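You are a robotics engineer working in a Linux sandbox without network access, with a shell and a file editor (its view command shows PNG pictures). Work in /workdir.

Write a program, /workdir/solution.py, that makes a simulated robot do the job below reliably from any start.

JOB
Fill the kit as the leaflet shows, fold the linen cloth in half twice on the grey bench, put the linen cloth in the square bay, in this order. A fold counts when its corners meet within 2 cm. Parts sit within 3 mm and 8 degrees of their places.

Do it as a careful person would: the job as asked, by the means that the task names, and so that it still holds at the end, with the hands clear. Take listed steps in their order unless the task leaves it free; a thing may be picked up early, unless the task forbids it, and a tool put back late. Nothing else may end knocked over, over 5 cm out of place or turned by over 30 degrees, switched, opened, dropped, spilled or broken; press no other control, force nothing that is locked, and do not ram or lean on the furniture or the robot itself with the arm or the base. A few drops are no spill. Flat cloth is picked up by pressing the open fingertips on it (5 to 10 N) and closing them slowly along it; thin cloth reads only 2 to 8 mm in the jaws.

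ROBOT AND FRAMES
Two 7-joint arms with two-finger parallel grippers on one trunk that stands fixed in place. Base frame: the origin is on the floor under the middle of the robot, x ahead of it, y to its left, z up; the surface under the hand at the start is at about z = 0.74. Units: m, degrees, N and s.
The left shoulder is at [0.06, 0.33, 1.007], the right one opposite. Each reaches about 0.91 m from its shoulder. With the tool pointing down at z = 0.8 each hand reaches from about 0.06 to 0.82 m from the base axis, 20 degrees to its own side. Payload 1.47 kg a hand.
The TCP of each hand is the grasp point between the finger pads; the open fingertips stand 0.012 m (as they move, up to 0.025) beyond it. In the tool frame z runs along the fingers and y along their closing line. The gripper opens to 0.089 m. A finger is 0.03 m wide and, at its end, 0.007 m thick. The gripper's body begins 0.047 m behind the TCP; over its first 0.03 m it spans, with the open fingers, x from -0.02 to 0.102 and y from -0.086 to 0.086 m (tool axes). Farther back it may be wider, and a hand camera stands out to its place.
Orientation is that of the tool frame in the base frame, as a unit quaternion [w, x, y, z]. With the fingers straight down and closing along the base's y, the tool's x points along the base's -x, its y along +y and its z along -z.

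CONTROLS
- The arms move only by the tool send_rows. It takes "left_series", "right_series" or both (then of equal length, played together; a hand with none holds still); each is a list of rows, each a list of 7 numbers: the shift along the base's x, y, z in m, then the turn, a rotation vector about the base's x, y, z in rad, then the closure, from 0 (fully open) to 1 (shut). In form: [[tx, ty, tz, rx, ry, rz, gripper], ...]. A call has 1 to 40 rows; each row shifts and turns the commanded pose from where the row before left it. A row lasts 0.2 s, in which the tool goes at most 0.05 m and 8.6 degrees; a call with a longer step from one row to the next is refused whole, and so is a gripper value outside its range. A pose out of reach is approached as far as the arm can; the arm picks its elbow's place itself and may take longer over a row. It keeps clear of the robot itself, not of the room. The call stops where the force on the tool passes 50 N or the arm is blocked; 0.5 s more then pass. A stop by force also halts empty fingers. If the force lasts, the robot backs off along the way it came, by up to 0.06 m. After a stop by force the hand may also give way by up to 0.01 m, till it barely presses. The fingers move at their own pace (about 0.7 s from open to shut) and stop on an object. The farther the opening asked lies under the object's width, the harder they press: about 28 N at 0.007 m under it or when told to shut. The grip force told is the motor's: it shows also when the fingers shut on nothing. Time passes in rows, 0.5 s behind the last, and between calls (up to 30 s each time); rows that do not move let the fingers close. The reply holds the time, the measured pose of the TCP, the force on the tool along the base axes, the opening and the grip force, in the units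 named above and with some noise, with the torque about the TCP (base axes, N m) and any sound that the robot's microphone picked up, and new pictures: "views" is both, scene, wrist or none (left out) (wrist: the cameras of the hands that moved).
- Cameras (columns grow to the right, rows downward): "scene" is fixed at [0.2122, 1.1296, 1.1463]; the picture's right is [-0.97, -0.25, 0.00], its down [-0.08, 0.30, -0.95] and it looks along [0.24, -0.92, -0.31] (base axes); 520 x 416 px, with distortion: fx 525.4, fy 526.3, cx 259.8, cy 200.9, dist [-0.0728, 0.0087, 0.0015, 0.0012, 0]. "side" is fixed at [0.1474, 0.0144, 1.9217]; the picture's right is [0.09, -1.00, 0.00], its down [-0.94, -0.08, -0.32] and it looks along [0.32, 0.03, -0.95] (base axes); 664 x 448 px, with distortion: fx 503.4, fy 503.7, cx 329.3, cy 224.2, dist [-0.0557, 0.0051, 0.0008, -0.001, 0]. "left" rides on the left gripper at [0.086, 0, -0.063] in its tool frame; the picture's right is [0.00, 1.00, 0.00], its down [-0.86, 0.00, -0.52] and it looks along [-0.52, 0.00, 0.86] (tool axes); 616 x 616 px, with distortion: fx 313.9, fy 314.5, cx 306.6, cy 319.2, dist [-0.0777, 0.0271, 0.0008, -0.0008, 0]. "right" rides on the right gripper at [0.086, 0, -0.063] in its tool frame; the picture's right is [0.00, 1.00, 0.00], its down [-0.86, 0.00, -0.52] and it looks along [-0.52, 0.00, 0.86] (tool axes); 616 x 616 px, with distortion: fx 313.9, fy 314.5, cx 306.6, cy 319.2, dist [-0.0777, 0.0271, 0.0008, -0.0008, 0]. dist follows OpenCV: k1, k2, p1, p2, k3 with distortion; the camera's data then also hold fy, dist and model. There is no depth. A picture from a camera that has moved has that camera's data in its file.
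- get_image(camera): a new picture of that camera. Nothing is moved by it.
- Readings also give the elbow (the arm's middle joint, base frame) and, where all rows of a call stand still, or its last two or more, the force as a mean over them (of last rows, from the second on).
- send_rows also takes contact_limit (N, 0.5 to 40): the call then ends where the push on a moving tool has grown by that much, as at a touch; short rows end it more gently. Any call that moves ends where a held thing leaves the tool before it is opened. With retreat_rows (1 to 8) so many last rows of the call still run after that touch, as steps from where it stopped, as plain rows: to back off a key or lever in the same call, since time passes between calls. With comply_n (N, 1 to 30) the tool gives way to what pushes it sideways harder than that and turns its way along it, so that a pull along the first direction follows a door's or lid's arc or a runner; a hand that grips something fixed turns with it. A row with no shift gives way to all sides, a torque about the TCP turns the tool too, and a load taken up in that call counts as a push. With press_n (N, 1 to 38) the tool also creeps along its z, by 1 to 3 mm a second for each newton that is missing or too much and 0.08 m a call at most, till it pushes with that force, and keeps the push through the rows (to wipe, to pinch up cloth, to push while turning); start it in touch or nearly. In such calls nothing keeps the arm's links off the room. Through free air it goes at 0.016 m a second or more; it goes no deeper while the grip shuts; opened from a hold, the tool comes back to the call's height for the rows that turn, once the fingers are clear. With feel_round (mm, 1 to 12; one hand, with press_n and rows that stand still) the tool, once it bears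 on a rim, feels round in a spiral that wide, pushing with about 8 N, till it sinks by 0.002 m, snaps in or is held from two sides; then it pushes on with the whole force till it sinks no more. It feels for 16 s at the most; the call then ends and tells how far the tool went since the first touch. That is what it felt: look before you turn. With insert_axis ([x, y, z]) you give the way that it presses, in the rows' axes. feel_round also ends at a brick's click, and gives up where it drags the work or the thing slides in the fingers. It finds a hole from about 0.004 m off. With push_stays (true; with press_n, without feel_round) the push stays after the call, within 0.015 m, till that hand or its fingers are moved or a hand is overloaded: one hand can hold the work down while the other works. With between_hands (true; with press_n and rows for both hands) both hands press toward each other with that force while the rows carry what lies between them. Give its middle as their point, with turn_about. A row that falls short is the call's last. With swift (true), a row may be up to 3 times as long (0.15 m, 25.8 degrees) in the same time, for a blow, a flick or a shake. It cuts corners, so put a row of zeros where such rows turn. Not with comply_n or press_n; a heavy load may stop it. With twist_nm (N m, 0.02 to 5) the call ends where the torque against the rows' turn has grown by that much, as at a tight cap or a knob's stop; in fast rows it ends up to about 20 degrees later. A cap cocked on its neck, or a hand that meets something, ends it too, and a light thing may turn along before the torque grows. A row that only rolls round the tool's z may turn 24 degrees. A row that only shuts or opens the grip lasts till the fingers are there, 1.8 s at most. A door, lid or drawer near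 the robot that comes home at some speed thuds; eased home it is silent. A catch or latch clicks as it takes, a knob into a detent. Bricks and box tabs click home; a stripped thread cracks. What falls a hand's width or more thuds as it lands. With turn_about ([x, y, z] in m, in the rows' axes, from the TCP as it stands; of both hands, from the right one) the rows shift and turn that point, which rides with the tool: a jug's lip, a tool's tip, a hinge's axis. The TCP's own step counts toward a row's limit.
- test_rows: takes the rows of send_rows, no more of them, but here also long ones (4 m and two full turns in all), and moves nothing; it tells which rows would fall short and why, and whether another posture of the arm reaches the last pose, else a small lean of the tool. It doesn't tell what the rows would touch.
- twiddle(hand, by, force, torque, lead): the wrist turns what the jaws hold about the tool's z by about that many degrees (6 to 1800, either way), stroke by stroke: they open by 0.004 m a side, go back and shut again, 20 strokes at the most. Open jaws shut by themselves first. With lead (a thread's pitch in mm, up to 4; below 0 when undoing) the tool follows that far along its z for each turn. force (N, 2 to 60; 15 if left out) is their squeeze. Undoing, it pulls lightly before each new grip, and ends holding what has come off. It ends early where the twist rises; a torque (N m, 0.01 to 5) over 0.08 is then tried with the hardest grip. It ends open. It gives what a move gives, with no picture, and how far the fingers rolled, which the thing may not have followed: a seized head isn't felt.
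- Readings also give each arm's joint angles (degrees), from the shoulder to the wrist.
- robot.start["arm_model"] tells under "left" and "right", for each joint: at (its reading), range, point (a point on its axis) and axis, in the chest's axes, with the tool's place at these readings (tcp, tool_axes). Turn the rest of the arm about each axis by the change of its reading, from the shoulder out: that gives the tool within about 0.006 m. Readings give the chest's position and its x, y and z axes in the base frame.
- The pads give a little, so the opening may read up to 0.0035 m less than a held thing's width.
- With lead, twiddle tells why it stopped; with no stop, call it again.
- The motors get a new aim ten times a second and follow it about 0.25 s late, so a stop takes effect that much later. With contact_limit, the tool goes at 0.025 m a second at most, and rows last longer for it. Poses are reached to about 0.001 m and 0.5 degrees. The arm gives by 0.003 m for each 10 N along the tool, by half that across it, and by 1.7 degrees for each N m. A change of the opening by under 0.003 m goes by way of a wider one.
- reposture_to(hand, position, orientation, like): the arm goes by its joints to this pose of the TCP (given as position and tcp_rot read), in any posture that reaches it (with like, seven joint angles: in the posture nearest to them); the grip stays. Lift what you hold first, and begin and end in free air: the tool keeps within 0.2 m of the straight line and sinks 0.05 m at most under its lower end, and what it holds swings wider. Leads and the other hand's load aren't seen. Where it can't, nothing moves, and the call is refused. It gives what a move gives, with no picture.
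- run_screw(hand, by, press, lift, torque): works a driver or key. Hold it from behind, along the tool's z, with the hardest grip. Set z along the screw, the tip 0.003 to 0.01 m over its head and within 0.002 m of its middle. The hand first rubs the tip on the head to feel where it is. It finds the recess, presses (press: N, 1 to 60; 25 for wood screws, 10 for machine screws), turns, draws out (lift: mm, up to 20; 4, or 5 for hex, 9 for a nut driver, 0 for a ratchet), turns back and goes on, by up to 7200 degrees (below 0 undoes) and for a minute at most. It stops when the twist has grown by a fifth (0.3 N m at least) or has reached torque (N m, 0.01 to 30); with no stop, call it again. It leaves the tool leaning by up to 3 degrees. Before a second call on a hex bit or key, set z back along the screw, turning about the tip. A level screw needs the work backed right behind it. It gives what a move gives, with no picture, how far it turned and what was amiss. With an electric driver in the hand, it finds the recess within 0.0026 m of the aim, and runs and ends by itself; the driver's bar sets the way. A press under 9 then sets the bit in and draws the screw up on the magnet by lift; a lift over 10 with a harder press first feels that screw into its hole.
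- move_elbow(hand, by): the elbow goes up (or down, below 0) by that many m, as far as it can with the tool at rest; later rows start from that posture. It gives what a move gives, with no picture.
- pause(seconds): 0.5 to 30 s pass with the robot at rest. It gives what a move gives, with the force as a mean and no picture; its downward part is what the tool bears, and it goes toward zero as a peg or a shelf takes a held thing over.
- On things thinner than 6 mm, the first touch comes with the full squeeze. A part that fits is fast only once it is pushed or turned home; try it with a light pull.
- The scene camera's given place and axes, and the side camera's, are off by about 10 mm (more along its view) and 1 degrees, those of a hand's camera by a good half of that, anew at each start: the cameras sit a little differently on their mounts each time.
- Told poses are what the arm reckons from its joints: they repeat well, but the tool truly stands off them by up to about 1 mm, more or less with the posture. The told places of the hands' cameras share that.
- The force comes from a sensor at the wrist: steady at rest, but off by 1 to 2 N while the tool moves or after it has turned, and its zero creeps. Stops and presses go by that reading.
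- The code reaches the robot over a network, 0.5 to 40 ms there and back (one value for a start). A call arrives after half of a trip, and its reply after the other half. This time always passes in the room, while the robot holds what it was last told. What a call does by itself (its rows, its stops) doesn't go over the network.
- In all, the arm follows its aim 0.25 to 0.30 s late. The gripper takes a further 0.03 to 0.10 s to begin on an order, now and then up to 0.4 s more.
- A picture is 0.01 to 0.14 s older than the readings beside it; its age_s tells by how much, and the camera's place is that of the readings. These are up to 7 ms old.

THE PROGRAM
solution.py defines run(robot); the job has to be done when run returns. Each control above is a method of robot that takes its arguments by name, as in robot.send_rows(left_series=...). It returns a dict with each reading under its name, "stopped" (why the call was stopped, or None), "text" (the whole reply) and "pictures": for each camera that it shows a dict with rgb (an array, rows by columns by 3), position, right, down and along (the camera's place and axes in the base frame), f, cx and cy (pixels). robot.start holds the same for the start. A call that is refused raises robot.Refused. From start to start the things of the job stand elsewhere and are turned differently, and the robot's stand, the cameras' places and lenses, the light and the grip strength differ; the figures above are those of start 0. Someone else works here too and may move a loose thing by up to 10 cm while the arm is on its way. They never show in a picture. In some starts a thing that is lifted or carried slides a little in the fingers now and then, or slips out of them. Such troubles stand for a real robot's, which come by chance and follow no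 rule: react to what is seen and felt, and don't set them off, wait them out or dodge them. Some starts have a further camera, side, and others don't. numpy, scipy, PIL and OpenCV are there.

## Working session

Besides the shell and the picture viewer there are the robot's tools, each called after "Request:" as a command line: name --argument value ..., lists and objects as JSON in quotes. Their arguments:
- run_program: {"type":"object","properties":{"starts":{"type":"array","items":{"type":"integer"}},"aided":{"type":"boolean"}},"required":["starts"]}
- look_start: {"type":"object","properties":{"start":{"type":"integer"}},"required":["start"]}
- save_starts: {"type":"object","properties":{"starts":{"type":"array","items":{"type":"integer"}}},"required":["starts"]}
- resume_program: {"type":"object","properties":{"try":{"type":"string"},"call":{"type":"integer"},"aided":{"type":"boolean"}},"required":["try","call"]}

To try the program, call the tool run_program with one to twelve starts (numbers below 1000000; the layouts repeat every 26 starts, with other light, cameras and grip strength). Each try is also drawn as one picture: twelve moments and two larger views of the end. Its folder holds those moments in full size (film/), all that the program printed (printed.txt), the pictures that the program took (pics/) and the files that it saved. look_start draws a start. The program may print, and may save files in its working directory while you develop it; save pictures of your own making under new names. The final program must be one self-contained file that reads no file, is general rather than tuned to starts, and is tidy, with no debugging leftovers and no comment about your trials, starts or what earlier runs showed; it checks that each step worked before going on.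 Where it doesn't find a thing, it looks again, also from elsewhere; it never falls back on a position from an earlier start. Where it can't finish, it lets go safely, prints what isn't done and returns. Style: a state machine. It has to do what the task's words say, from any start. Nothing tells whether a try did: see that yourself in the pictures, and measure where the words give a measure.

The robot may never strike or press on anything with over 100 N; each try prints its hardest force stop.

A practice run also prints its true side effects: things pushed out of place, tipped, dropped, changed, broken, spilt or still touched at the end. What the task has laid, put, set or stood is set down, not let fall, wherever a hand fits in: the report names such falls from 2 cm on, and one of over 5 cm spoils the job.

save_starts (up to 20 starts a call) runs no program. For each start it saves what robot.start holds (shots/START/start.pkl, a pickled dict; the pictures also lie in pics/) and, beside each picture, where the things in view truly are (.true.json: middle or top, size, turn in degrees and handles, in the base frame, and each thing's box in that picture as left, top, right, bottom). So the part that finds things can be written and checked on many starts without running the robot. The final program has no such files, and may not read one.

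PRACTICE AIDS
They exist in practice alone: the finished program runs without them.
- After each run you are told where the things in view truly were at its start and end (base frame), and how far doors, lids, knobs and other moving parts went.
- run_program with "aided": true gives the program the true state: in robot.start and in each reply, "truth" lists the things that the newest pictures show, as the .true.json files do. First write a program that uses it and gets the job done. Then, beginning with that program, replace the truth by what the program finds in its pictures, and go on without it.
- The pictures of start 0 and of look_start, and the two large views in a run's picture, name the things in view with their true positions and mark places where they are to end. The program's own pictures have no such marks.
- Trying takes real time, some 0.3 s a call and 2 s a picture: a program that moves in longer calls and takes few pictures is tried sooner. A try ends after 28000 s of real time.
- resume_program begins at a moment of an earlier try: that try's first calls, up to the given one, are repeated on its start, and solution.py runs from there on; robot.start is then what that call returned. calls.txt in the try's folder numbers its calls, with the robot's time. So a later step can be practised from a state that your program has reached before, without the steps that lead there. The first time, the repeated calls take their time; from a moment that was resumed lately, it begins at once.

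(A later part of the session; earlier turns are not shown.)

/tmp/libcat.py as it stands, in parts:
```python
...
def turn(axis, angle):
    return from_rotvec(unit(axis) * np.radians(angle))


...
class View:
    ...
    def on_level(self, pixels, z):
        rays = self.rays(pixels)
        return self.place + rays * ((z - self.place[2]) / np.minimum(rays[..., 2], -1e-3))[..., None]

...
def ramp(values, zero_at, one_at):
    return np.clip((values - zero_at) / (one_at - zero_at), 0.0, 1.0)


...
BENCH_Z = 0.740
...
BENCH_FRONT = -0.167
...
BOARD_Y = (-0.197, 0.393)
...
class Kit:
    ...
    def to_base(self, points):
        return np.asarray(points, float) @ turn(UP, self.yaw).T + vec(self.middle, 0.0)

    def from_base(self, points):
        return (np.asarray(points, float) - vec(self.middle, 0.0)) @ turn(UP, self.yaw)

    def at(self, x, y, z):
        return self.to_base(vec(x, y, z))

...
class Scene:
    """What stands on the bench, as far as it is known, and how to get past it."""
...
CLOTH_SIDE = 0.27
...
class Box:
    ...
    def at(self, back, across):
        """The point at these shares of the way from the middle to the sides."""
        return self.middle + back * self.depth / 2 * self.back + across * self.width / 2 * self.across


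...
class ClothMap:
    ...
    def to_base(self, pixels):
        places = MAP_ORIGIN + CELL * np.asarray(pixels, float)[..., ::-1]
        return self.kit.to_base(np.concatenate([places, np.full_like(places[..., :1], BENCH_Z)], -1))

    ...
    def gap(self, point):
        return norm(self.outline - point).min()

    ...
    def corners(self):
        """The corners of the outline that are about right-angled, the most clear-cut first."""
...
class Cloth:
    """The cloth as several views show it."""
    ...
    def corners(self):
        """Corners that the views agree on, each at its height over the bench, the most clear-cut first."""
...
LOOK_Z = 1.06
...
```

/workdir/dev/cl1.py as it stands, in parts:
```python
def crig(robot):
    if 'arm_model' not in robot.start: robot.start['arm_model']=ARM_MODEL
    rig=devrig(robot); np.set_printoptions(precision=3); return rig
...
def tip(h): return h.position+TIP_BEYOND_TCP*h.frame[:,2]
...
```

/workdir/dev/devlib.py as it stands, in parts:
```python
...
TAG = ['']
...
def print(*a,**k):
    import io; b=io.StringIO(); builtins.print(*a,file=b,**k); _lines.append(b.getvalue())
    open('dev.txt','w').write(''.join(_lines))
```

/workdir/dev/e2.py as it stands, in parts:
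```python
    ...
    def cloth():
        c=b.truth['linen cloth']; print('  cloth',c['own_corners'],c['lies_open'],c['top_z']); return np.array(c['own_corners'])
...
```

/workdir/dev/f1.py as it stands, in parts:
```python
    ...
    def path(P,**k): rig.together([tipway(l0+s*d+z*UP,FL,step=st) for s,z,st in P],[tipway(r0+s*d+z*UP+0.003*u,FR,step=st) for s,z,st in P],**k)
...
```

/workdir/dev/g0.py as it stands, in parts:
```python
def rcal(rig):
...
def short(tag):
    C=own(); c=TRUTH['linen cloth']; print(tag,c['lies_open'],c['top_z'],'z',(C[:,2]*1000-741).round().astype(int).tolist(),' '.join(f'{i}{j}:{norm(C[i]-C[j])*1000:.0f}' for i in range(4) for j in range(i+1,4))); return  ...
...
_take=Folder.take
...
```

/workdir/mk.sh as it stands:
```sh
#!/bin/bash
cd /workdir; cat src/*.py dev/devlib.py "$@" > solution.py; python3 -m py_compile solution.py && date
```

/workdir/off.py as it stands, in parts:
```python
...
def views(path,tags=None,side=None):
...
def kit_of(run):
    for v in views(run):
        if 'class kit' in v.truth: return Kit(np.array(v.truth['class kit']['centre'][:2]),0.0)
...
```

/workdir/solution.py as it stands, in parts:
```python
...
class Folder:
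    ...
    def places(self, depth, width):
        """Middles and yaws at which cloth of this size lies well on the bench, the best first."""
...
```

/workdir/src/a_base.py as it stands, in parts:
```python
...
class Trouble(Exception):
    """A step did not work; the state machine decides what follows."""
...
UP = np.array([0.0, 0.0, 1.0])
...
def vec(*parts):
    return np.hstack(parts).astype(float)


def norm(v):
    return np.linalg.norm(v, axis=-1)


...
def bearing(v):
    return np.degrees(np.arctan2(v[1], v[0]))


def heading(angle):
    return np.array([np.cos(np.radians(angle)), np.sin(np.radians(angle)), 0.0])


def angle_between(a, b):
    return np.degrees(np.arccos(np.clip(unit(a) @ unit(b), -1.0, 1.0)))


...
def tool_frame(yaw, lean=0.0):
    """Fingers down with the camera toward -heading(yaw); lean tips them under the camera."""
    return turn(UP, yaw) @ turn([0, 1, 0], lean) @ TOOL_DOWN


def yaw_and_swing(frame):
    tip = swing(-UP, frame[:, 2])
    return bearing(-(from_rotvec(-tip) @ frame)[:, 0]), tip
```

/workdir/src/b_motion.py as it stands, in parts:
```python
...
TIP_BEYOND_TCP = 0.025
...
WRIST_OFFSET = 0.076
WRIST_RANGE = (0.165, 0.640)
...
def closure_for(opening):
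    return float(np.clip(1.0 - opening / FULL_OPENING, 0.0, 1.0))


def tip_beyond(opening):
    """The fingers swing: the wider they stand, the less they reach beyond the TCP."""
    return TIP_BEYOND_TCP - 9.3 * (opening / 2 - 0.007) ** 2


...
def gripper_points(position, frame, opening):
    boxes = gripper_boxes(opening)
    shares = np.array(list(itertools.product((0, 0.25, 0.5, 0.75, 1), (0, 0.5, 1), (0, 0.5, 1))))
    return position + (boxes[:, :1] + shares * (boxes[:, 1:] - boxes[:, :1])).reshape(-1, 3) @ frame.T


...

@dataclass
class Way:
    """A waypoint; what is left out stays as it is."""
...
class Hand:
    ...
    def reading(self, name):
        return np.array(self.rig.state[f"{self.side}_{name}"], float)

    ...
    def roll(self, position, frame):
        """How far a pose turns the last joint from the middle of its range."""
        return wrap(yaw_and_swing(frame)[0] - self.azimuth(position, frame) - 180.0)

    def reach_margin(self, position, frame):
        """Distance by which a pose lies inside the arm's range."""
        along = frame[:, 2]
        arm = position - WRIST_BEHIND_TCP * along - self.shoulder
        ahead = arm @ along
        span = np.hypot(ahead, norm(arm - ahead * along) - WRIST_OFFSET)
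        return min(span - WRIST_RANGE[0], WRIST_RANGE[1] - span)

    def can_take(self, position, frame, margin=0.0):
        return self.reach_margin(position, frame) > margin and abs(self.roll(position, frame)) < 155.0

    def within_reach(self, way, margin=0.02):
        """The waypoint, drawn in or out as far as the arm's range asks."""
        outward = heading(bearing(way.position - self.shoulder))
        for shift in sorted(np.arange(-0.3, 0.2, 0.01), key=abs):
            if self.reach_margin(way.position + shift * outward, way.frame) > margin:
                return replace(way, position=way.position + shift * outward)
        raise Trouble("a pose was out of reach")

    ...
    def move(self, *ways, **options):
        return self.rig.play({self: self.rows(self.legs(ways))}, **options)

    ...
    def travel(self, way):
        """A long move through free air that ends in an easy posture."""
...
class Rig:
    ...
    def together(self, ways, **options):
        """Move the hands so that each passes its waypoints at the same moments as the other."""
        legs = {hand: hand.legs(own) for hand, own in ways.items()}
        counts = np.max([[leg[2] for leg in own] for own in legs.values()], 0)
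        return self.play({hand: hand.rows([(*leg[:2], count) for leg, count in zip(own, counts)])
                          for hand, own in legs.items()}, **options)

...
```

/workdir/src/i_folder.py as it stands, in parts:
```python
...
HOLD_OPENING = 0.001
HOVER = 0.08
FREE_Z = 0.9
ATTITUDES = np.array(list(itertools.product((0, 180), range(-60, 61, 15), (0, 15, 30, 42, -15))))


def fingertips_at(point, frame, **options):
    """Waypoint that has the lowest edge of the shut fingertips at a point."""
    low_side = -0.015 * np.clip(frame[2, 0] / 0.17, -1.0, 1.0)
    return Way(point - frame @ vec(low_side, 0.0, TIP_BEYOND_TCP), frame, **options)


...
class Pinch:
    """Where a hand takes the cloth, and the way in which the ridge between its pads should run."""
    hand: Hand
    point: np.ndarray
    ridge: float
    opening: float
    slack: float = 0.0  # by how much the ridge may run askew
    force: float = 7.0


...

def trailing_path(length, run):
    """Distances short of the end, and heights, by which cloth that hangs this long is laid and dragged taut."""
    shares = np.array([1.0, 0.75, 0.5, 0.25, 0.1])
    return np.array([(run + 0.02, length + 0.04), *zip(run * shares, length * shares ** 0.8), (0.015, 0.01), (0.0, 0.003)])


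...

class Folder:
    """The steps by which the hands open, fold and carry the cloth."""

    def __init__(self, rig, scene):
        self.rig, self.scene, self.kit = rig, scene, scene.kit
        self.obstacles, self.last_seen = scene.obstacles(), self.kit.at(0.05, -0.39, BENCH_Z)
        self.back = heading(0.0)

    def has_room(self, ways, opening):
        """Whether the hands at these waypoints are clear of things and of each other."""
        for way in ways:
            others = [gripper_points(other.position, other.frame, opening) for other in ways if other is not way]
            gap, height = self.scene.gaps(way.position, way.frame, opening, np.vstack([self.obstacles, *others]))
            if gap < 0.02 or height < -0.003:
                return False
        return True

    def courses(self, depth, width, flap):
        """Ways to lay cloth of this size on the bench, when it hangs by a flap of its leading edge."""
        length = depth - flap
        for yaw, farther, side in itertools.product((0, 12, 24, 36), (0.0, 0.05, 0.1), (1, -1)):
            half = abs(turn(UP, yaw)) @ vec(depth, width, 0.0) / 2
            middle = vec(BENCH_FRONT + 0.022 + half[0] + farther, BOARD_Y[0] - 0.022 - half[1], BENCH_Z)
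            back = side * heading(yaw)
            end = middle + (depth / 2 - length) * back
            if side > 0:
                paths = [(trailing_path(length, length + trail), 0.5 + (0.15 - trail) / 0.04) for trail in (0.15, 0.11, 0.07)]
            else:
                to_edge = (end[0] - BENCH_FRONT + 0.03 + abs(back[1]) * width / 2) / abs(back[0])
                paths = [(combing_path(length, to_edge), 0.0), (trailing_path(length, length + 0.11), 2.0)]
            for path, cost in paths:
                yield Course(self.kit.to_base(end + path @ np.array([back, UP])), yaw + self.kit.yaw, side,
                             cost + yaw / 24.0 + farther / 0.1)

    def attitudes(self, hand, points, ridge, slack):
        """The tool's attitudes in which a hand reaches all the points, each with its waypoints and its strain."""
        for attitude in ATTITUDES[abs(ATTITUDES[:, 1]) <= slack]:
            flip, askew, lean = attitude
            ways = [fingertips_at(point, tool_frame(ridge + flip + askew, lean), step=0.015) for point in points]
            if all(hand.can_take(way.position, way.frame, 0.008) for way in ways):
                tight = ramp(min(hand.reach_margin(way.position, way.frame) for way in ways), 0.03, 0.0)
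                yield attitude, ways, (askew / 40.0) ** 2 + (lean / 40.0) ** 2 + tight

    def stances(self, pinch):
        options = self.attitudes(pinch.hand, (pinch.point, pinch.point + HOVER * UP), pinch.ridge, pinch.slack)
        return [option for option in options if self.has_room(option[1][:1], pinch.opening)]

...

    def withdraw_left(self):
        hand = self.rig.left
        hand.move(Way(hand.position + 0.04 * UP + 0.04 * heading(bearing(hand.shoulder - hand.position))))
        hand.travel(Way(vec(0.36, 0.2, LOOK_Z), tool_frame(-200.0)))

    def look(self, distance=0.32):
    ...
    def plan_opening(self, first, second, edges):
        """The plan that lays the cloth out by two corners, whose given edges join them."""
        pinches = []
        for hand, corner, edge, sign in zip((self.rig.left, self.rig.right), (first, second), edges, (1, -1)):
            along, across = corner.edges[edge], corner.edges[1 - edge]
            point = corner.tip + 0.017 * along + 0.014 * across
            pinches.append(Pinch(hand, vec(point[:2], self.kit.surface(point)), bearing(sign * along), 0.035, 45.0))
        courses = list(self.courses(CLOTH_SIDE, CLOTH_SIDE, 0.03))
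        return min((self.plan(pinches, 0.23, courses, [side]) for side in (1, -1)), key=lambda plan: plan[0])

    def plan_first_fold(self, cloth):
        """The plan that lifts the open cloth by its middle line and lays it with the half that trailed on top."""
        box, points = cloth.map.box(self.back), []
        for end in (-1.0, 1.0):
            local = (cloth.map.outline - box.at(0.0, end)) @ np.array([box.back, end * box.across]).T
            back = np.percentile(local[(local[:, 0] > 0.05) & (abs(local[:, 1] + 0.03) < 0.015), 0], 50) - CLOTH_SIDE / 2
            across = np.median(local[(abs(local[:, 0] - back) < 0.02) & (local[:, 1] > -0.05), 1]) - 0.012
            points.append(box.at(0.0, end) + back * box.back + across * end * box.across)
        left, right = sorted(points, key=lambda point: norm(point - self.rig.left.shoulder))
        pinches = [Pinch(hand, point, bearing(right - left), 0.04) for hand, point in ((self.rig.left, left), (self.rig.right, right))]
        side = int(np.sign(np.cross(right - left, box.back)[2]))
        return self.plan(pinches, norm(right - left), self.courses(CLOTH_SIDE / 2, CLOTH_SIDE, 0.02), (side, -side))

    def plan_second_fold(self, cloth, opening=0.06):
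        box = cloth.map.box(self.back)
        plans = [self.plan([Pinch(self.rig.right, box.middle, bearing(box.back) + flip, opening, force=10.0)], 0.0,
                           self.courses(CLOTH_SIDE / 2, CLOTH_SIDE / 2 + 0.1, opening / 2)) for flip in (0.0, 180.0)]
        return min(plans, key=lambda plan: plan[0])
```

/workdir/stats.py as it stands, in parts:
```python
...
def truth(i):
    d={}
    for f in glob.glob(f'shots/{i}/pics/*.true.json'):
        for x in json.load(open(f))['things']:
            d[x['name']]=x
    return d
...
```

```bash
cd /workdir && python3 - <<'F'
s=open('src/a_base.py').read()
s=s.replace("return np.degrees(np.arctan2(v[1], v[0]))","return np.degrees(np.arctan2(v[..., 1], v[..., 0]))")
open('src/a_base.py','w').write(s)
s=open('src/b_motion.py').read()
s=s.replace('''        span = np.hypot(ahead, norm(arm - ahead * along) - WRIST_OFFSET)
        return min(span - WRIST_RANGE[0], WRIST_RANGE[1] - span)''','''        span = np.hypot(ahead, norm(arm - ahead[..., None] * along) - WRIST_OFFSET)
        return np.min([span - WRIST_RANGE[0], WRIST_RANGE[1] - span])''')
s=s.replace('"""Distance by which a pose lies inside the arm\'s range."""','"""Distance by which a pose, or the worst of several places in one frame, lies inside the arm\'s range."""')
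s=s.replace("and abs(self.roll(position, frame)) < 155.0","and np.all(abs(self.roll(position, frame)) < 155.0)")
open('src/b_motion.py','w').write(s)
s=open('src/i_folder.py').read()
a=s.index('@dataclass\nclass Carry'); b=s.index('def trailing_path')
s=s[:a]+'''@dataclass(eq=False)
class Stance:
    """An attitude of the tool (its flip, how far it stands askew, its lean) at a row of places."""
    attitude: np.ndarray
    frame: np.ndarray
    positions: np.ndarray
    cost: float

    def way(self, index, lift=0.0, **options):
        return Way(self.positions[index] + lift * UP, self.frame, **options)


@dataclass
class Plan:
    """For each pinch, the hand's stance at it and along the course."""
    cost: float
    pinches: list = None
    course: Course = None
    takes: list = None
    carries: list = None


'''+s[b:]
s=s.replace('''def fingertips_at(point, frame, **options):
    """Waypoint that has the lowest edge of the shut fingertips at a point."""
    low_side = -0.015 * np.clip(frame[2, 0] / 0.17, -1.0, 1.0)
    return Way(point - frame @ vec(low_side, 0.0, TIP_BEYOND_TCP), frame, **options)
''','''def nip_offset(frame):
    """From the TCP to the lowest edge of the shut fingertips."""
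    return frame @ vec(-0.015 * np.clip(frame[2, 0] / 0.17, -1.0, 1.0), 0.0, TIP_BEYOND_TCP)
''')
a=s.index('    def has_room'); b=s.index('    def courses')
s=s[:a]+'''    def has_room(self, stance, opening):
        gaps = np.array([self.scene.gaps(position, stance.frame, opening, self.obstacles) for position in stance.positions])
        return np.all(gaps > (0.015, -0.003))

    def are_apart(self, stances, opening):
        """Whether hands that stand so keep clear of each other."""
        return all(self.scene.gaps(one.positions[0], one.frame, opening,
                                   gripper_points(other.positions[0], other.frame, opening))[0] > 0.015
                   for one, other in itertools.permutations(stances, 2))

'''+s[b:]
s=s.replace("def courses(self, depth, width, flap):","def courses(self, depth, width, flap, best_side=0):")
s=s.replace("cost + yaw / 24.0 + farther / 0.1)","cost + yaw / 24.0 + farther / 0.1 + 4.0 * (side == -best_side))")
a=s.index('    def attitudes'); b=s.index('    def withdraw_left')
s=s[:a]+'''    def stances(self, pinch, points, ridge):
        """The stances in which a hand reaches all the points with its ridge running this way."""
        for attitude in ATTITUDES[abs(ATTITUDES[:, 1]) <= pinch.slack]:
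            flip, askew, lean = attitude
            frame = tool_frame(ridge + flip + askew, lean)
            positions = points - nip_offset(frame)
            if pinch.hand.can_take(positions, frame, 0.008):
                tight = ramp(pinch.hand.reach_margin(positions, frame), 0.03, 0.0)
                yield Stance(attitude, frame, positions, (askew / 40.0) ** 2 + (lean / 40.0) ** 2 + tight)

    def takes(self, pinches):
        """The best ways for the hands to stand at their pinches at one time."""
        options = [[stance for stance in self.stances(pinch, pinch.point + np.outer((0.0, HOVER), UP), pinch.ridge)
                    if self.has_room(stance, pinch.opening)] for pinch in pinches]
        ranked = sorted(itertools.product(*options), key=lambda stances: sum(stance.cost for stance in stances))
        return list(itertools.islice((each for each in ranked if self.are_apart(each, pinches[0].opening)), 40))

    def plan(self, pinches, span, courses):
        """The best way to lay the cloth by pinches that are held this far apart."""
        def strain(hand, take, carry):
            flipped, askew, lean = carry.attitude - take.attitude
            rolled = hand.roll(carry.positions[0], carry.frame) - hand.roll(take.positions[0], take.frame)
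            return np.inf if flipped or abs(rolled) > 170.0 else take.cost + carry.cost + (askew / 25.0) ** 2 + (lean / 20.0) ** 2

        @lru_cache(maxsize=None)
        def best_carry(hand, take, carries):
            costs = sorted((strain(hand, take, carry), index) for index, carry in enumerate(carries))
            return next(((cost, carries[index]) for cost, index in costs if cost < best.cost and has_room(carries[index])),
                        (np.inf, None))

        opening, choices, best = pinches[0].opening, self.takes(pinches), Plan(np.inf)
        has_room = lru_cache(maxsize=None)(lambda stance: self.has_room(stance, opening))
        for course in sorted(courses, key=lambda course: course.cost):
            if not choices or course.cost + sum(take.cost for take in choices[0]) > best.cost:
                break
            points, ridge = np.vstack([course.path, course.path[-1] - opening * course.back]), course.yaw - 90.0
            options = [tuple(self.stances(pinch, points + (index - 0.5) * span * heading(ridge), ridge))
                       for index, pinch in enumerate(pinches)]
            for takes in choices:
                costs, carries = zip(*(best_carry(pinch.hand, *pair) for pinch, *pair in zip(pinches, takes, options)))
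                if course.cost + sum(costs) < best.cost and self.are_apart(carries, opening):
                    best = Plan(course.cost + sum(costs), pinches, course, takes, carries)
        return best

    def approach(self, pinch, stance):
        """Bring the open fingers over a pinch."""
        hand = pinch.hand
        hand.move(Way(vec(hand.position[:2], max(hand.position[2], FREE_Z)), closure=closure_for(pinch.opening)))
        hand.move(hand.within_reach(stance.way(0, FREE_Z - stance.positions[0, 2]), 0.008), stance.way(0, HOVER))

    def take(self, pinch, stance):
        """Press the open fingertips on the cloth and close them slowly along it."""
        down = stance.way(0, 0.005, step=0.015)
        down.position += (TIP_BEYOND_TCP - tip_beyond(pinch.opening)) * stance.frame[:, 2]
        pinch.hand.move(down)
        pinch.hand.move(Way(rows=4), Way(closure=closure_for(HOLD_OPENING), rows=int(pinch.opening / 0.0035)),
                        press_n=pinch.force, insert_axis=[0.0, 0.0, -1.0])

    def lay(self, plan):
        """Pinch the cloth, lift it, draw it out along the course, and stroke the pinched ridges down."""
        if plan.course is None:
            raise Trouble("the hands cannot get at the cloth")
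        hands = [pinch.hand for pinch in plan.pinches]
        for step, index in itertools.product((self.approach, self.take), reversed(range(len(hands)))):
            step(plan.pinches[index], plan.takes[index])
        self.rig.together({hand: [take.way(0, HOVER, step=0.015), carry.way(0, step=0.02), Way(rows=5)]
                           for hand, take, carry in zip(hands, plan.takes, plan.carries)})
        self.rig.together({hand: [carry.way(index, step=0.015) for index in range(1, len(plan.course.path))]
                           for hand, carry in zip(hands, plan.carries)})
        self.back, self.last_seen = plan.course.back, plan.course.path[-1] + 0.08 * plan.course.back
        self.rig.together({hand: [Way(closure=closure_for(plan.pinches[0].opening), rows=3), Way(rows=2),
                                  carry.way(-1, -0.003, step=0.008), Way(rows=2), carry.way(-1, HOVER, step=0.02)]
                           for hand, carry in zip(hands, plan.carries)})
        if len(hands) == 2:
            self.withdraw_left()

'''+s[b:]
s=s.replace('''        courses = list(self.courses(CLOTH_SIDE, CLOTH_SIDE, 0.03))
        return min((self.plan(pinches, 0.23, courses, [side]) for side in (1, -1)), key=lambda plan: plan[0])
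''','''        return self.plan(pinches, 0.23, self.courses(CLOTH_SIDE, CLOTH_SIDE, 0.03))
''')
s=s.replace("self.courses(CLOTH_SIDE / 2, CLOTH_SIDE, 0.02), (side, -side))","self.courses(CLOTH_SIDE / 2, CLOTH_SIDE, 0.02, side))")
a=s.index('    def plan_second_fold')
s=s[:a]+'''    def plan_second_fold(self, cloth, opening=0.06):
        box = cloth.map.box(self.back)
        plans = [self.plan([Pinch(self.rig.right, box.middle, bearing(box.back) + flip, opening, force=10.0)], 0.0,
                           self.courses(CLOTH_SIDE / 2, CLOTH_SIDE / 2 + 0.1, opening / 2)) for flip in (0.0, 180.0)]
        return min(plans, key=lambda plan: plan.cost)


'''
open('src/i_folder.py','w').write(s)
F
cat >> off.py <<'F'
def pplan(p,kit):
    d=lambda f:(round(yaw_and_swing(f)[0]),round(angle_between(f[:,2],-UP)))
    c=p.course
    return 'none' if c is None else f"cost {p.cost:.1f} yaw {c.yaw:.0f} side {c.side} n{len(c.path)} c{c.cost:.1f} end {kit.from_base(c.path[-1])[:2].round(2)} {[(d(a.frame),d(b.frame)) for a,b in zip(p.takes,p.carries)]}"
F
cat > /tmp/s.py <<'F'
from off import *
import time
for s in (0,1,2,3,4,5,6,7,9,16,22,24):
    r=f'024_start{s}'; V=views(r,['cloth']); kit=kit_of(r); rig=V[0].rig; cl=Cloth(V[:3],kit); F=Folder(rig,Scene(rig,kit))
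    a,b=sorted([k for k in cl.corners if k.striped][:2],key=lambda k:norm(k.tip-rig.left.shoulder))
    t=time.time(); p=F.plan_opening(a,b,(0,0))
    print(s,kit.middle,round(time.time()-t,1),pplan(p,kit))
F
./py /tmp/s.py
```

```text
0 [0.512 0.077] 1.1 cost 2.5 yaw 0 side -1 n5 c0.0 end [ 0.09 -0.35] [((150, 30), (90, 30)), ((-106, 0), (-90, 0))]
1 [0.462 0.127] 6.1 none
2 [0.362 0.077] 5.4 cost 3.6 yaw 12 side 1 n8 c2.0 end [-0.09 -0.4 ] [((123, 15), (102, 30)), ((-105, 15), (-78, 15))]
3 [ 0.412 -0.023] 0.4 cost 1.4 yaw 0 side -1 n5 c0.0 end [ 0.1  -0.35] [((119, 30), (90, 30)), ((-117, 15), (-90, 15))]
4 [0.512 0.077] 0.6 cost 1.4 yaw 0 side -1 n5 c0.0 end [ 0.09 -0.35] [((115, 30), (90, 30)), ((-131, 0), (-90, 0))]
5 [0.462 0.177] 5.7 none
6 [0.512 0.027] 0.4 none
7 [0.512 0.127] 0.6 cost 1.6 yaw 0 side -1 n5 c0.0 end [ 0.09 -0.35] [((-176, 30), (90, 30)), ((-78, 0), (-90, 0))]
9 [0.562 0.027] 0.1 none
16 [ 0.512 -0.023] 1.7 cost 3.0 yaw 0 side -1 n5 c0.0 end [ 0.09 -0.35] [((118, 30), (105, 42)), ((-133, 0), (-90, 0))]
22 [ 0.512 -0.073] 0.1 none
24 [0.512 0.027] 1.3 cost 3.2 yaw 0 side -1 n5 c0.0 end [ 0.09 -0.35] [((154, 42), (90, 42)), ((-93, 0), (-90, 0))]
```

```bash
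cd /workdir && cat > /tmp/s.py <<'F'
from off import *
import time
d=lambda f:(round(yaw_and_swing(f)[0]),round(angle_between(f[:,2],-UP)))
for s in (1,6):
    r=f'024_start{s}'; V=views(r,['cloth']); kit=kit_of(r); rig=V[0].rig; cl=Cloth(V[:3],kit); F=Folder(rig,Scene(rig,kit))
    a,b=sorted([k for k in cl.corners if k.striped][:2],key=lambda k:norm(k.tip-rig.left.shoulder))
    F.plan=lambda *a:a
    P,span,courses=F.plan_opening(a,b,(0,0)); courses=list(courses)
    print(s,[(p.point,round(p.ridge)) for p in P])
    for p in P: print([tuple(st.attitude.tolist()) for st in F.stances(p,p.point+np.outer((0,HOVER),UP),p.ridge) if F.has_room(st,0.035)])
    T=F.takes(P); print(len(T),[tuple(t.attitude.tolist() for t in x) for x in T[:5]])
    for c in sorted(courses,key=lambda c:c.cost)[:4]:
        pts=np.vstack([c.path,c.path[-1]-0.035*c.back]); print(c.side,c.yaw,c.cost,c.path[0],c.path[-1])
        for i,p in enumerate(P): print('   ',[tuple(st.attitude.tolist()) for st in F.stances(p,pts+(i-0.5)*span*heading(c.yaw-90),c.yaw-90) if F.has_room(st,0.035)][:14])
F
./py /tmp/s.py
```

```text
1 [(array([ 0.3732, -0.2726,  0.74  ]), -4), (array([ 0.5239, -0.3119,  0.74  ]), -108)]
[(0, -30, 0), (0, -30, -15), (0, -15, 0), (0, -15, -15), (0, 0, 0), (0, 0, -15), (0, 15, 0), (0, 15, 15), (0, 15, -15), (0, 30, 0), (0, 30, 15), (0, 30, 30), (0, 30, -15), (0, 45, 0), (0, 45, 15), (0, 45, 30), (0, 45, 42), (0, 45, -15), (180, -45, 0), (180, -45, 15), (180, -45, 30), (180, -45, 42), (180, -30, 0), (180, -30, 15), (180, -30, 30), (180, -30, 42), (180, -15, 0), (180, -15, 15), (180, -15, 30), (180, -15, 42), (180, 0, 0), (180, 0, 15), (180, 0, 30), (180, 0, 42), (180, 15, 0), (180, 15, 15), (180, 15, 30), (180, 15, 42), (180, 15, -15), (180, 30, 0), (180, 30, 15), (180, 30, 30), (180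, 30, 42), (180, 30, -15), (180, 45, 0), (180, 45, 15), (180, 45, -15)]
[(0, -45, 0), (0, -45, 15), (0, -45, 30), (0, -45, 42), (0, -45, -15), (0, -30, 0), (0, -30, 15), (0, -30, 30), (0, -30, 42), (0, -30, -15), (0, -15, 0), (0, -15, 15), (0, -15, 30), (0, -15, 42), (0, -15, -15), (0, 0, 0), (0, 0, 15), (0, 0, 30), (0, 0, -15), (0, 15, 0), (0, 15, 15), (0, 15, 30), (0, 15, -15), (0, 30, 0), (0, 30, 15), (0, 30, 30), (0, 30, -15), (0, 45, 0), (0, 45, 15), (0, 45, 30), (0, 45, -15), (180, -45, -15), (180, -30, 0), (180, -30, 15), (180, -30, 30), (180, -30, 42), (180, -30, -15), (180, -15, 0), (180, -15, 15), (180, -15, 30), (180, -15, 42), (180, -15, -15), (180, 0, 0), (180, 0, 15), (180, 0, 30), (180, 0, 42), (180, 0, -15), (180, 15, 0), (180, 15, 15), (180, 15, 30), (180, 15, 42), (180, 15, -15), (180, 30, 0), (180, 30, 15), (180, 30, 30), (180, 30, 42), (180, 30, -15), (180, 45, 0), (180, 45, 15), (180, 45, 30), (180, 45, 42), (180, 45, -15)]
40 [([0, 0, 0], [0, 0, 0]), ([0, 0, 0], [180, 0, 0]), ([0, -15, 0], [0, 0, 0]), ([0, -15, 0], [180, 0, 0]), ([0, 0, 0], [0, -15, 0])]
-1 0.0 0.0 [ 0.265 -0.227  1.04 ] [ 0.557 -0.227  0.743]
    [(0, -45, 0), (0, -45, 15), (0, -45, 30), (0, -45, -15), (0, -30, 0), (0, -30, 15), (0, -30, -15), (0, -15, 0), (0, -15, -15), (0, 0, -15), (180, -45, 0), (180, -45, 15), (180, -45, -15), (180, -30, 0)]
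    [(0, -45, -15), (0, 0, 30), (0, 30, 15), (0, 45, 15), (0, 45, 30), (180, -45, 15), (180, -45, 30), (180, -45, 42), (180, -30, 30), (180, -30, 42), (180, -15, 30), (180, -15, 42), (180, 0, 42), (180, 30, -15)]
1 0.0 0.5 [ 0.757 -0.227  1.02 ] [ 0.347 -0.227  0.743]
    [(180, 45, 42)]
    []
-1 0.0 0.5 [ 0.265 -0.227  1.04 ] [ 0.607 -0.227  0.743]
    [(0, 0, -15), (180, 0, 15), (180, 15, 15), (180, 15, 30), (180, 30, 15), (180, 30, 30), (180, 30, 42), (180, 45, 15), (180, 45, 30), (180, 45, 42)]
    [(0, -45, -15), (0, 0, 30), (0, 30, 15), (0, 45, 15), (0, 45, 30), (180, -45, 15), (180, -45, 30), (180, -30, 30), (180, -30, 42), (180, -15, 30), (180, -15, 42), (180, 0, 42), (180, 30, -15), (180, 45, -15)]
-1 12.0 0.5 [ 0.2369 -0.3032  1.04  ] [ 0.5798 -0.2303  0.743 ]
    [(0, -45, 0), (0, -45, 15), (0, -45, -15), (0, -30, 0), (0, -30, -15), (180, -45, 0), (180, -45, 15), (180, -45, 30), (180, -30, 0), (180, -30, 15), (180, -30, 30), (180, -15, 0), (180, -15, 15), (180, -15, 30)]
    [(180, -45, 30), (180, -45, 42), (180, -30, 42)]
6 [(array([ 0.4836, -0.2861,  0.74  ]), 1), (array([ 0.5397, -0.2779,  0.74  ]), -45)]
[(0, -30, -15), (180, -45, 15), (180, -45, 30), (180, -45, 42), (180, -30, 15), (180, -30, 30), (180, -30, 42), (180, -15, 30), (180, -15, 42), (180, 0, 30), (180, 0, 42)]
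[(0, -45, 0), (0, -45, 15), (0, -45, 30), (0, -45, 42), (0, -45, -15), (0, -30, 0), (0, -30, 15), (0, -30, 30), (0, -30, 42), (0, -30, -15), (0, -15, 0), (0, -15, 15), (0, -15, 30), (0, -15, 42), (0, -15, -15), (0, 0, 0), (0, 0, 15), (0, 0, 30), (0, 0, 42), (0, 0, -15), (0, 15, 0), (0, 15, 15), (0, 15, 30), (0, 15, 42), (0, 15, -15), (180, -45, 0), (180, -45, 15), (180, -45, 30), (180, -45, 42), (180, -45, -15), (180, -30, 0), (180, -30, 15), (180, -30, 30), (180, -30, 42), (180, -30, -15), (180, -15, 0), (180, -15, 15), (180, -15, 30), (180, -15, 42), (180, -15, -15), (180, 0, 0), (180, 0, 15), (180, 0, 30), (180, 0, 42), (180, 0, -15), (180, 15, 0), (180, 15, 15), (180, 15, 30), (180, 15, 42), (180, 15, -15), (180, 30, 0), (180, 30, 15), (180, 30, 30), (180, 30, 42), (180, 30, -15), (180, 45, 0), (180, 45, 15), (180, 45, 30), (180, 45, 42), (180, 45, -15)]
0 []
-1 0.0 0.0 [ 0.315 -0.327  1.04 ] [ 0.607 -0.327  0.743]
    [(180, 0, 42), (180, 15, 30), (180, 15, 42), (180, 30, 30), (180, 30, 42), (180, 45, 30), (180, 45, 42)]
    [(0, -45, 0), (0, -45, 15), (0, -45, 30), (0, -45, -15), (0, -30, 0), (0, -30, 15), (0, -30, -15), (0, -15, 0), (0, -15, 15), (0, -15, -15), (0, 0, 0), (0, 0, 15), (0, 0, 30), (0, 0, -15)]
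1 0.0 0.5 [ 0.807 -0.327  1.02 ] [ 0.397 -0.327  0.743]
    []
    []
-1 0.0 0.5 [ 0.315 -0.327  1.04 ] [ 0.657 -0.327  0.743]
    [(180, 30, 42), (180, 45, 42)]
    [(0, -45, 0), (0, -45, 15), (0, -45, 30), (0, -45, -15), (0, -30, 0), (0, -30, 15), (0, -30, -15), (0, -15, 0), (0, -15, 15), (0, -15, -15), (0, 0, 0), (0, 0, 15), (0, 0, 30), (0, 0, -15)]
-1 12.0 0.5 [ 0.2869 -0.4032  1.04  ] [ 0.6298 -0.3303  0.743 ]
    [(180, -15, 42), (180, 0, 30), (180, 0, 42), (180, 15, 30), (180, 15, 42), (180, 30, 30), (180, 30, 42), (180, 45, 30), (180, 45, 42)]
    [(0, -45, 0), (0, -45, -15), (0, -30, 0), (0, -30, -15), (0, -15, 0), (0, -15, -15), (0, 0, 0), (0, 0, -15), (0, 15, 0), (0, 15, -15), (180, -45, 0), (180, -45, 15), (180, -45, 30), (180, -30, 15)]
```

```bash
cd /workdir && python3 - <<'F'
s=open('src/b_motion.py').read()
s=s.replace('''        span = np.hypot(ahead, norm(arm - ahead[..., None] * along) - WRIST_OFFSET)
        return np.min([span - WRIST_RANGE[0], WRIST_RANGE[1] - span])''','''        span = np.hypot(ahead, norm(arm - ahead * along) - WRIST_OFFSET)
        return min(span - WRIST_RANGE[0], WRIST_RANGE[1] - span)''')
s=s.replace('"""Distance by which a pose, or the worst of several places in one frame, lies inside the arm\'s range."""','"""Distance by which a pose lies inside the arm\'s range."""')
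s=s.replace("and np.all(abs(self.roll(position, frame)) < 155.0)","and abs(self.roll(position, frame)) < 160.0")
open('src/b_motion.py','w').write(s)
s=open('src/i_folder.py').read()
a=s.index('@dataclass\nclass Course'); b=s.index('class Folder')
s=s[:a]+'''@dataclass
class Course:
    """A way to draw hanging cloth out flat: the nips' path, with the fingers' tilt toward the trailing cloth."""
    path: np.ndarray
    tilts: np.ndarray
    back: np.ndarray
    ridge: float
    cost: float


@dataclass(eq=False)
class Stance:
    """An attitude of the tool (its flip, how far it stands askew, its lean), and its waypoints at a row of places."""
    attitude: np.ndarray
    ways: list
    cost: float

    def way(self, index, lift=0.0, **options):
        return Way(self.ways[index].position + lift * UP, self.ways[index].frame, **options)


@dataclass
class Plan:
    """For each pinch, the hand's stance at it and along the course."""
    cost: float
    pinches: list = None
    course: Course = None
    takes: list = None
    carries: list = None


def trailing_path(length, run):
    """Distances short of the end, heights and tilts, by which cloth that hangs this long is laid and dragged taut."""
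    shares = np.array([1.0, 0.75, 0.5, 0.25, 0.1])
    return [(run + 0.02, length + 0.04, 40.0), *zip(run * shares, length * shares ** 0.8, 40.0 * shares)]


def combing_path(length, run):
    """Likewise for cloth that is lowered in front of the bench and drawn in over its edge."""
    return [(run, length + 0.06, 25.0), (run, 0.05, 25.0), (0.05, 0.025, 5.0)]


'''+s[b:]
a=s.index('    def has_room'); b=s.index('    def withdraw_left')
s=s[:a]+'''    def has_room(self, stance, opening):
        gaps = np.array([self.scene.gaps(way.position, way.frame, opening, self.obstacles) for way in stance.ways])
        return np.all(gaps > (0.015, -0.003))

    def are_apart(self, stances, opening):
        """Whether hands that stand so keep clear of each other."""
        return all(self.scene.gaps(one.position, one.frame, opening, gripper_points(other.position, other.frame, opening))[0] > 0.015
                   for one, other in itertools.permutations([stance.ways[0] for stance in stances], 2))

    def course(self, middle, yaw, side, depth, pinch, start, cost):
        """The course that ends with the cloth at its place, and with a last stroke over the pinched flap."""
        back = side * heading(yaw)
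        path = np.array([*start, (0.015, 0.01, 0.0), (0.0, 0.003, 0.0), (-pinch.opening, 0.0, 0.0)])
        points = middle + (pinch.flap - depth / 2) * back + path[:, :2] @ np.array([back, UP])
        return Course(self.kit.to_base(points), path[:, 2], side * heading(yaw + self.kit.yaw), yaw + self.kit.yaw - 90.0, cost)

    def courses(self, depth, width, pinch, best_side=0):
        """Ways to lay cloth of this size on the bench.

        Seen from the left hand toward the right one, it comes to lie on the left side (1) or on the right (-1)."""
        length = depth - pinch.flap
        for yaw, farther, side in itertools.product((0, 12, 24, 36), (0.0, 0.05, 0.1), (1, -1)):
            half = abs(turn(UP, yaw)) @ vec(depth, width, 0.0) / 2
            middle = vec(BENCH_FRONT + 0.022 + half[0] + farther, BOARD_Y[0] - 0.025 - half[1], BENCH_Z)
            starts = [(trailing_path(length, length + trail), 0.5 + (0.15 - trail) / 0.04) for trail in (0.15, 0.11, 0.07)]
            if side < 0:
                to_edge = (2 * half[0] + farther + 0.052) / heading(yaw)[0] - pinch.flap
                starts = [(combing_path(length, to_edge), 0.0), *starts[1:]]
            for start, cost in starts:
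                yield self.course(middle, yaw, side, depth, pinch, start,
                                  cost + yaw / 24.0 + farther / 0.1 + 4.0 * (side == -best_side))

    def stances(self, pinch, points, ridge, tilts):
        """The stances in which a hand reaches all the points, tilted as given, with its ridge running this way."""
        hand = pinch.hand
        for attitude in ATTITUDES[abs(ATTITUDES[:, 1]) <= pinch.slack]:
            flip, askew, lean = attitude
            frames = tilts @ tool_frame(ridge + flip + askew, lean)
            ways = [Way(point - nip_offset(frame), frame) for point, frame in zip(points, frames)]
            margin = min(hand.reach_margin(way.position, way.frame) for way in ways)
            if margin > 0.008 and all(hand.can_take(way.position, way.frame) for way in ways):
                yield Stance(attitude, ways, (askew / 40.0) ** 2 + (lean / 40.0) ** 2 + ramp(margin, 0.03, 0.0))

    def takes(self, pinches):
        """The best ways for the hands to stand at their pinches at one time, a few for each way to face."""
        options = [[stance for stance in self.stances(pinch, (pinch.point, pinch.point + HOVER * UP), pinch.ridge, [np.eye(3)] * 2)
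                    if self.has_room(stance, pinch.opening)] for pinch in pinches]
        chosen, counts = [], Counter()
        for stances in sorted(itertools.product(*options), key=lambda stances: sum(stance.cost for stance in stances)):
            flips = tuple(stance.attitude[0] for stance in stances)
            if counts[flips] < 15 and self.are_apart(stances, pinches[0].opening):
                counts[flips] += 1
                chosen.append(stances)
        return chosen

    def plan(self, pinches, span, courses):
        """The best way to lay the cloth by pinches that are held this far apart."""
        def strain(take, carry):
            flipped, askew, lean = carry.attitude - take.attitude
            return np.inf if flipped else take.cost + carry.cost + (askew / 25.0) ** 2 + (lean / 20.0) ** 2

        @lru_cache(maxsize=None)
        def best_carry(hand, take, carries):
            for carry in sorted(carries, key=lambda carry: strain(take, carry)):
                rolls = [hand.roll(stance.ways[0].position, stance.ways[0].frame) for stance in (take, carry)]
                if strain(take, carry) < best.cost and abs(rolls[1] - rolls[0]) < 170.0 and has_room(carry):
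                    return strain(take, carry), carry
            return np.inf, None

        opening, choices, best = pinches[0].opening, self.takes(pinches), Plan(np.inf)
        has_room = lru_cache(maxsize=None)(lambda stance: self.has_room(stance, opening))
        for course in sorted(courses, key=lambda course: course.cost):
            if not choices or course.cost + sum(take.cost for take in choices[0]) > best.cost:
                break
            tilts = np.array([turn(np.cross(course.back, UP), tilt) for tilt in course.tilts])
            options = [tuple(self.stances(pinch, course.path + (index - 0.5) * span * heading(course.ridge), course.ridge, tilts))
                       for index, pinch in enumerate(pinches)]
            for takes in choices:
                costs, carries = zip(*(best_carry(pinch.hand, *pair) for pinch, *pair in zip(pinches, takes, options)))
                if course.cost + sum(costs) < best.cost and self.are_apart(carries, opening):
                    best = Plan(course.cost + sum(costs), pinches, course, takes, carries)
        return best

    def approach(self, pinch, stance):
        """Bring the open fingers over a pinch."""
        hand = pinch.hand
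        hand.move(Way(vec(hand.position[:2], max(hand.position[2], FREE_Z)), closure=closure_for(pinch.opening)))
        hand.move(hand.within_reach(stance.way(0, FREE_Z - stance.ways[0].position[2]), 0.008), stance.way(0, HOVER))

    def take(self, pinch, stance):
        """Press the open fingertips on the cloth and close them slowly along it."""
        down = stance.way(0, 0.005, step=0.015)
        down.position += (TIP_BEYOND_TCP - tip_beyond(pinch.opening)) * down.frame[:, 2]
        pinch.hand.move(down)
        pinch.hand.move(Way(rows=4), Way(closure=closure_for(HOLD_OPENING), rows=int(pinch.opening / 0.0035)),
                        press_n=pinch.force, insert_axis=[0.0, 0.0, -1.0])

    def lay(self, plan):
        """Pinch the cloth, lift it, draw it out along the course, and stroke the pinched ridges down."""
        if plan.course is None:
            raise Trouble("the hands cannot get at the cloth")
        hands = [pinch.hand for pinch in plan.pinches]
        for step, index in itertools.product((self.approach, self.take), reversed(range(len(hands)))):
            step(plan.pinches[index], plan.takes[index])
        self.rig.together({hand: [take.way(0, HOVER, step=0.015), carry.way(0, step=0.02), Way(rows=5)]
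                           for hand, take, carry in zip(hands, plan.takes, plan.carries)})
        self.rig.together({hand: [replace(way, step=0.015) for way in carry.ways[1:-1]]
                           for hand, carry in zip(hands, plan.carries)})
        self.back, self.last_seen = plan.course.back, plan.course.path[-2] + 0.08 * plan.course.back
        self.rig.together({hand: [Way(closure=closure_for(plan.pinches[0].opening), rows=3), Way(rows=2),
                                  carry.way(-1, step=0.008), Way(rows=2), carry.way(-1, HOVER, step=0.02)]
                           for hand, carry in zip(hands, plan.carries)})
        if len(hands) == 2:
            self.withdraw_left()

'''+s[b:]
s=s.replace('''    opening: float
    slack''','''    opening: float
    flap: float  # length of the cloth that it takes up ahead of the nip
    slack''')
s=s.replace("bearing(sign * along), 0.035, 45.0))","bearing(sign * along), 0.035, 0.03, 45.0))")
s=s.replace("self.courses(CLOTH_SIDE, CLOTH_SIDE, 0.03))","self.courses(CLOTH_SIDE, CLOTH_SIDE, pinches[0]))")
s=s.replace("bearing(right - left), 0.04) for","bearing(right - left), 0.04, 0.02) for")
s=s.replace("self.courses(CLOTH_SIDE / 2, CLOTH_SIDE, 0.02, side))","self.courses(CLOTH_SIDE / 2, CLOTH_SIDE, pinches[0], side))")
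a=s.index('    def plan_second_fold')
s=s[:a]+'''    def plan_second_fold(self, cloth, opening=0.06):
        box = cloth.map.box(self.back)
        pinch = Pinch(self.rig.right, box.middle, bearing(box.back), opening, opening / 2, force=10.0)
        courses = list(self.courses(CLOTH_SIDE / 2, CLOTH_SIDE / 2 + 0.1, pinch))
        return min((self.plan([replace(pinch, ridge=pinch.ridge + flip)], 0.0, courses) for flip in (0.0, 180.0)),
                   key=lambda plan: plan.cost)


'''
open('src/i_folder.py','w').write(s)
s=open('off.py').read()
s=s[:s.index('def pplan')]+'''def pplan(p,kit):
    d=lambda s:tuple(s.attitude.tolist())
    c=p.course
    return 'none' if c is None else f"cost {p.cost:.1f} back {bearing(c.back):.0f} n{len(c.path)} c{c.cost:.1f} end {kit.from_base(c.path[-2])[:2].round(2)} {[(d(a),d(b)) for a,b in zip(p.takes,p.carries)]}"
'''
open('off.py','w').write(s)
F
cat > /tmp/s.py <<'F'
from off import *
import time
for s in (0,1,2,3,4,5,6,7,9,16,22,24):
    r=f'024_start{s}'; V=views(r,['cloth']); kit=kit_of(r); rig=V[0].rig; cl=Cloth(V[:3],kit); F=Folder(rig,Scene(rig,kit))
    a,b=sorted([k for k in cl.corners if k.striped][:2],key=lambda k:norm(k.tip-rig.left.shoulder))
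    t=time.time(); p=F.plan_opening(a,b,(0,0)); C=np.array(V[0].truth['linen cloth']['own_corners'])
    print(s,len(V),kit.middle,round(time.time()-t,1),pplan(p,kit),[f"{k.score:.2f}/c{norm(C-k.tip).argmin()}:{norm(C-k.tip).min()*1000:.0f}" for k in cl.corners if k.striped][:4])
F
./py /tmp/s.py
```

```text
0 4 [0.512 0.077] 1.4 cost 2.5 back -180 n6 c0.0 end [ 0.09 -0.36] [((180, -15, 30), (180, 0, 30)), ((0, 0, 0), (0, 0, 0))] ['0.80/c3:1', '0.56/c0:3', '0.24/c1:20', '0.22/c0:27']
1 4 [0.462 0.127] 2.3 cost 1.1 back -180 n6 c0.0 end [ 0.1  -0.36] [((180, 0, 30), (180, 0, 30)), ((0, 0, 0), (0, 0, 0))] ['0.78/c3:1', '0.57/c0:15']
2 4 [0.362 0.077] 1.3 cost 0.6 back -180 n6 c0.0 end [ 0.09 -0.36] [((180, 0, 15), (180, 0, 15)), ((0, 0, 15), (0, 0, 15))] ['0.88/c0:2', '0.87/c3:2']
3 4 [ 0.412 -0.023] 0.9 cost 1.1 back -180 n6 c0.0 end [ 0.1  -0.36] [((180, 0, 30), (180, 0, 30)), ((0, 0, 0), (0, 0, 0))] ['0.97/c0:4', '0.81/c3:1']
4 4 [0.512 0.077] 0.9 cost 1.4 back -180 n6 c0.0 end [ 0.09 -0.36] [((180, 15, 30), (180, 15, 30)), ((0, 0, 0), (0, 0, 0))] ['0.93/c0:2', '0.85/c3:0']
5 4 [0.462 0.177] 3.1 cost 1.1 back -180 n6 c0.0 end [ 0.1  -0.36] [((180, 0, 30), (180, 0, 30)), ((0, 0, 0), (0, 0, 0))] ['0.83/c3:1', '0.60/c0:1', '0.49/c2:6', '0.14/c1:67']
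6 4 [0.512 0.027] 0.6 none ['0.84/c3:1', '0.22/c1:48', '0.19/c1:58']
7 4 [0.512 0.127] 0.9 cost 1.3 back -180 n6 c0.0 end [ 0.09 -0.36] [((180, 0, 30), (180, 0, 30)), ((0, 0, 0), (0, 0, 0))] ['0.82/c3:3', '0.43/c0:14']
9 4 [0.562 0.027] 0.1 none ['0.88/c3:1', '0.85/c0:3', '0.24/c3:32', '0.24/c1:69']
16 4 [ 0.512 -0.023] 4.3 cost 3.0 back -180 n6 c0.0 end [ 0.09 -0.36] [((180, 15, 30), (180, 15, 42)), ((0, 0, 0), (0, 0, 0))] ['0.95/c0:3', '0.82/c3:1']
22 4 [ 0.512 -0.073] 0.1 none ['0.92/c0:3', '0.85/c3:3']
24 4 [0.512 0.027] 2.7 cost 3.2 back -168 n6 c0.5 end [ 0.12 -0.36] [((180, -15, 42), (180, 0, 42)), ((0, 0, 0), (0, 0, 0))] ['0.84/c3:1', '0.45/c0:16']
```

```bash
cd /workdir && cat > /tmp/s.py <<'F'
from off import *
v=views('030_start0',['front'])[1]
for z in (0.70,0.74,0.78): print(z,v.on_level(np.array([[485,195],[440,470],[560,180]])*616/616,z).round(3).tolist())
cv2.imwrite('v/a.png',v.rgb[:,:,::-1])
F
./py /tmp/s.py
python3 - <<'F'
s=open('/workdir/src/i_folder.py').read()
s=s.replace('''                yield self.course(middle, yaw, side, depth, pinch, start,
                                  cost + yaw / 24.0 + farther / 0.1 + 4.0 * (side == -best_side))
''','''                cost += yaw / 24.0 + farther / 0.1 + 4.0 * (side == -best_side)
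                course = self.course(middle, yaw, side, depth, pinch, start, cost)
                if course.path[:, 0].min() - abs(course.back[1]) * width / 2 > TRUNK_FRONT:
                    yield course
''').replace("FREE_Z = 0.9\n","FREE_Z = 0.9\nTRUNK_FRONT = 0.2\n")
open('/workdir/src/i_folder.py','w').write(s)
F
cat > dev/h0.py <<'F'
def pplan(p,kit):
    d=lambda s:tuple(s.attitude.tolist()); c=p.course
    return 'none' if c is None else f"cost {p.cost:.1f} back {bearing(c.back):.0f} n{len(c.path)} end {kit.from_base(c.path[-2])[:2].round(2)} {[(d(a),d(b)) for a,b in zip(p.takes,p.carries)]}"
def _take3(self,p,st):
    _take(self,p,st); h=p.hand; print('  take',h.side,round(self.rig.state['t']),((h.position+nip_offset(h.frame)-p.point)*1000).round(1),round(h.opening*1000,1),h.reading('gripper_force'))
Folder.take=_take3
_lay=Folder.lay
def _lay2(self,p): print('  plan',pplan(p,self.kit)); _lay(self,p)
Folder.lay=_lay2
def flook(F,tag,corners=False,**k):
    TAG[0]=tag; cl=F.look(**k); C=short(tag); b=cl.map.box(F.back)
    f=lambda k:f"{'S' if k.striped else 'p'}{k.score:.2f}/{(k.tip[2]-BENCH_Z)*1000:.0f}/c{norm(C-k.tip).argmin()}:{norm(C-k.tip).min()*1000:.0f}"
    print('   area',round(cl.map.area/CLOTH_SIDE**2,3),f'box {b.depth*1000:.0f}x{b.width*1000:.0f}',[round(cl.map.gap(b.at(i,j))*1000) for i in (1,-1) for j in (1,-1)],[f(k) for k in cl.corners[:4]] if corners else ''); return cl
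def setup(robot):
    rig=crig(robot); kit=rcal(rig); F=Folder(rig,Scene(rig,kit)); print('CAL',repr((kit.middle.round(5).tolist(),round(float(kit.yaw),3),rig.right.mount_error.round(5).tolist())))
    rig.left.travel(Way(vec(0.36, 0.2, LOOK_Z), tool_frame(-200.0)))
    return rig,F
F
cat > dev/g6.py <<'F'
@guarded
def run(robot):
    rig,F=setup(robot); cl=flook(F,'start',True)
    a,b=sorted([k for k in cl.corners if k.striped][:2],key=lambda k:norm(k.tip-rig.left.shoulder))
    F.lay(F.plan_opening(a,b,(0,0))); cl=flook(F,'laid',True)
    F.lay(F.plan_first_fold(cl)); cl=flook(F,'fold1',distance=0.27)
    F.lay(F.plan_second_fold(cl)); cl=flook(F,'fold2',distance=0.22)
F
./mk.sh dev/arm.py dev/cl1.py dev/g0.py dev/h0.py dev/g6.py
```

```text
0.7 [[0.184, -0.462, 0.7], [0.186, -0.263, 0.7], [0.138, -0.472, 0.7]]
0.74 [[0.206, -0.457, 0.74], [0.208, -0.299, 0.74], [0.17, -0.465, 0.74]]
0.78 [[0.228, -0.453, 0.78], [0.23, -0.335, 0.78], [0.202, -0.459, 0.78]]
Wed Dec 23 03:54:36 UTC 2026
```

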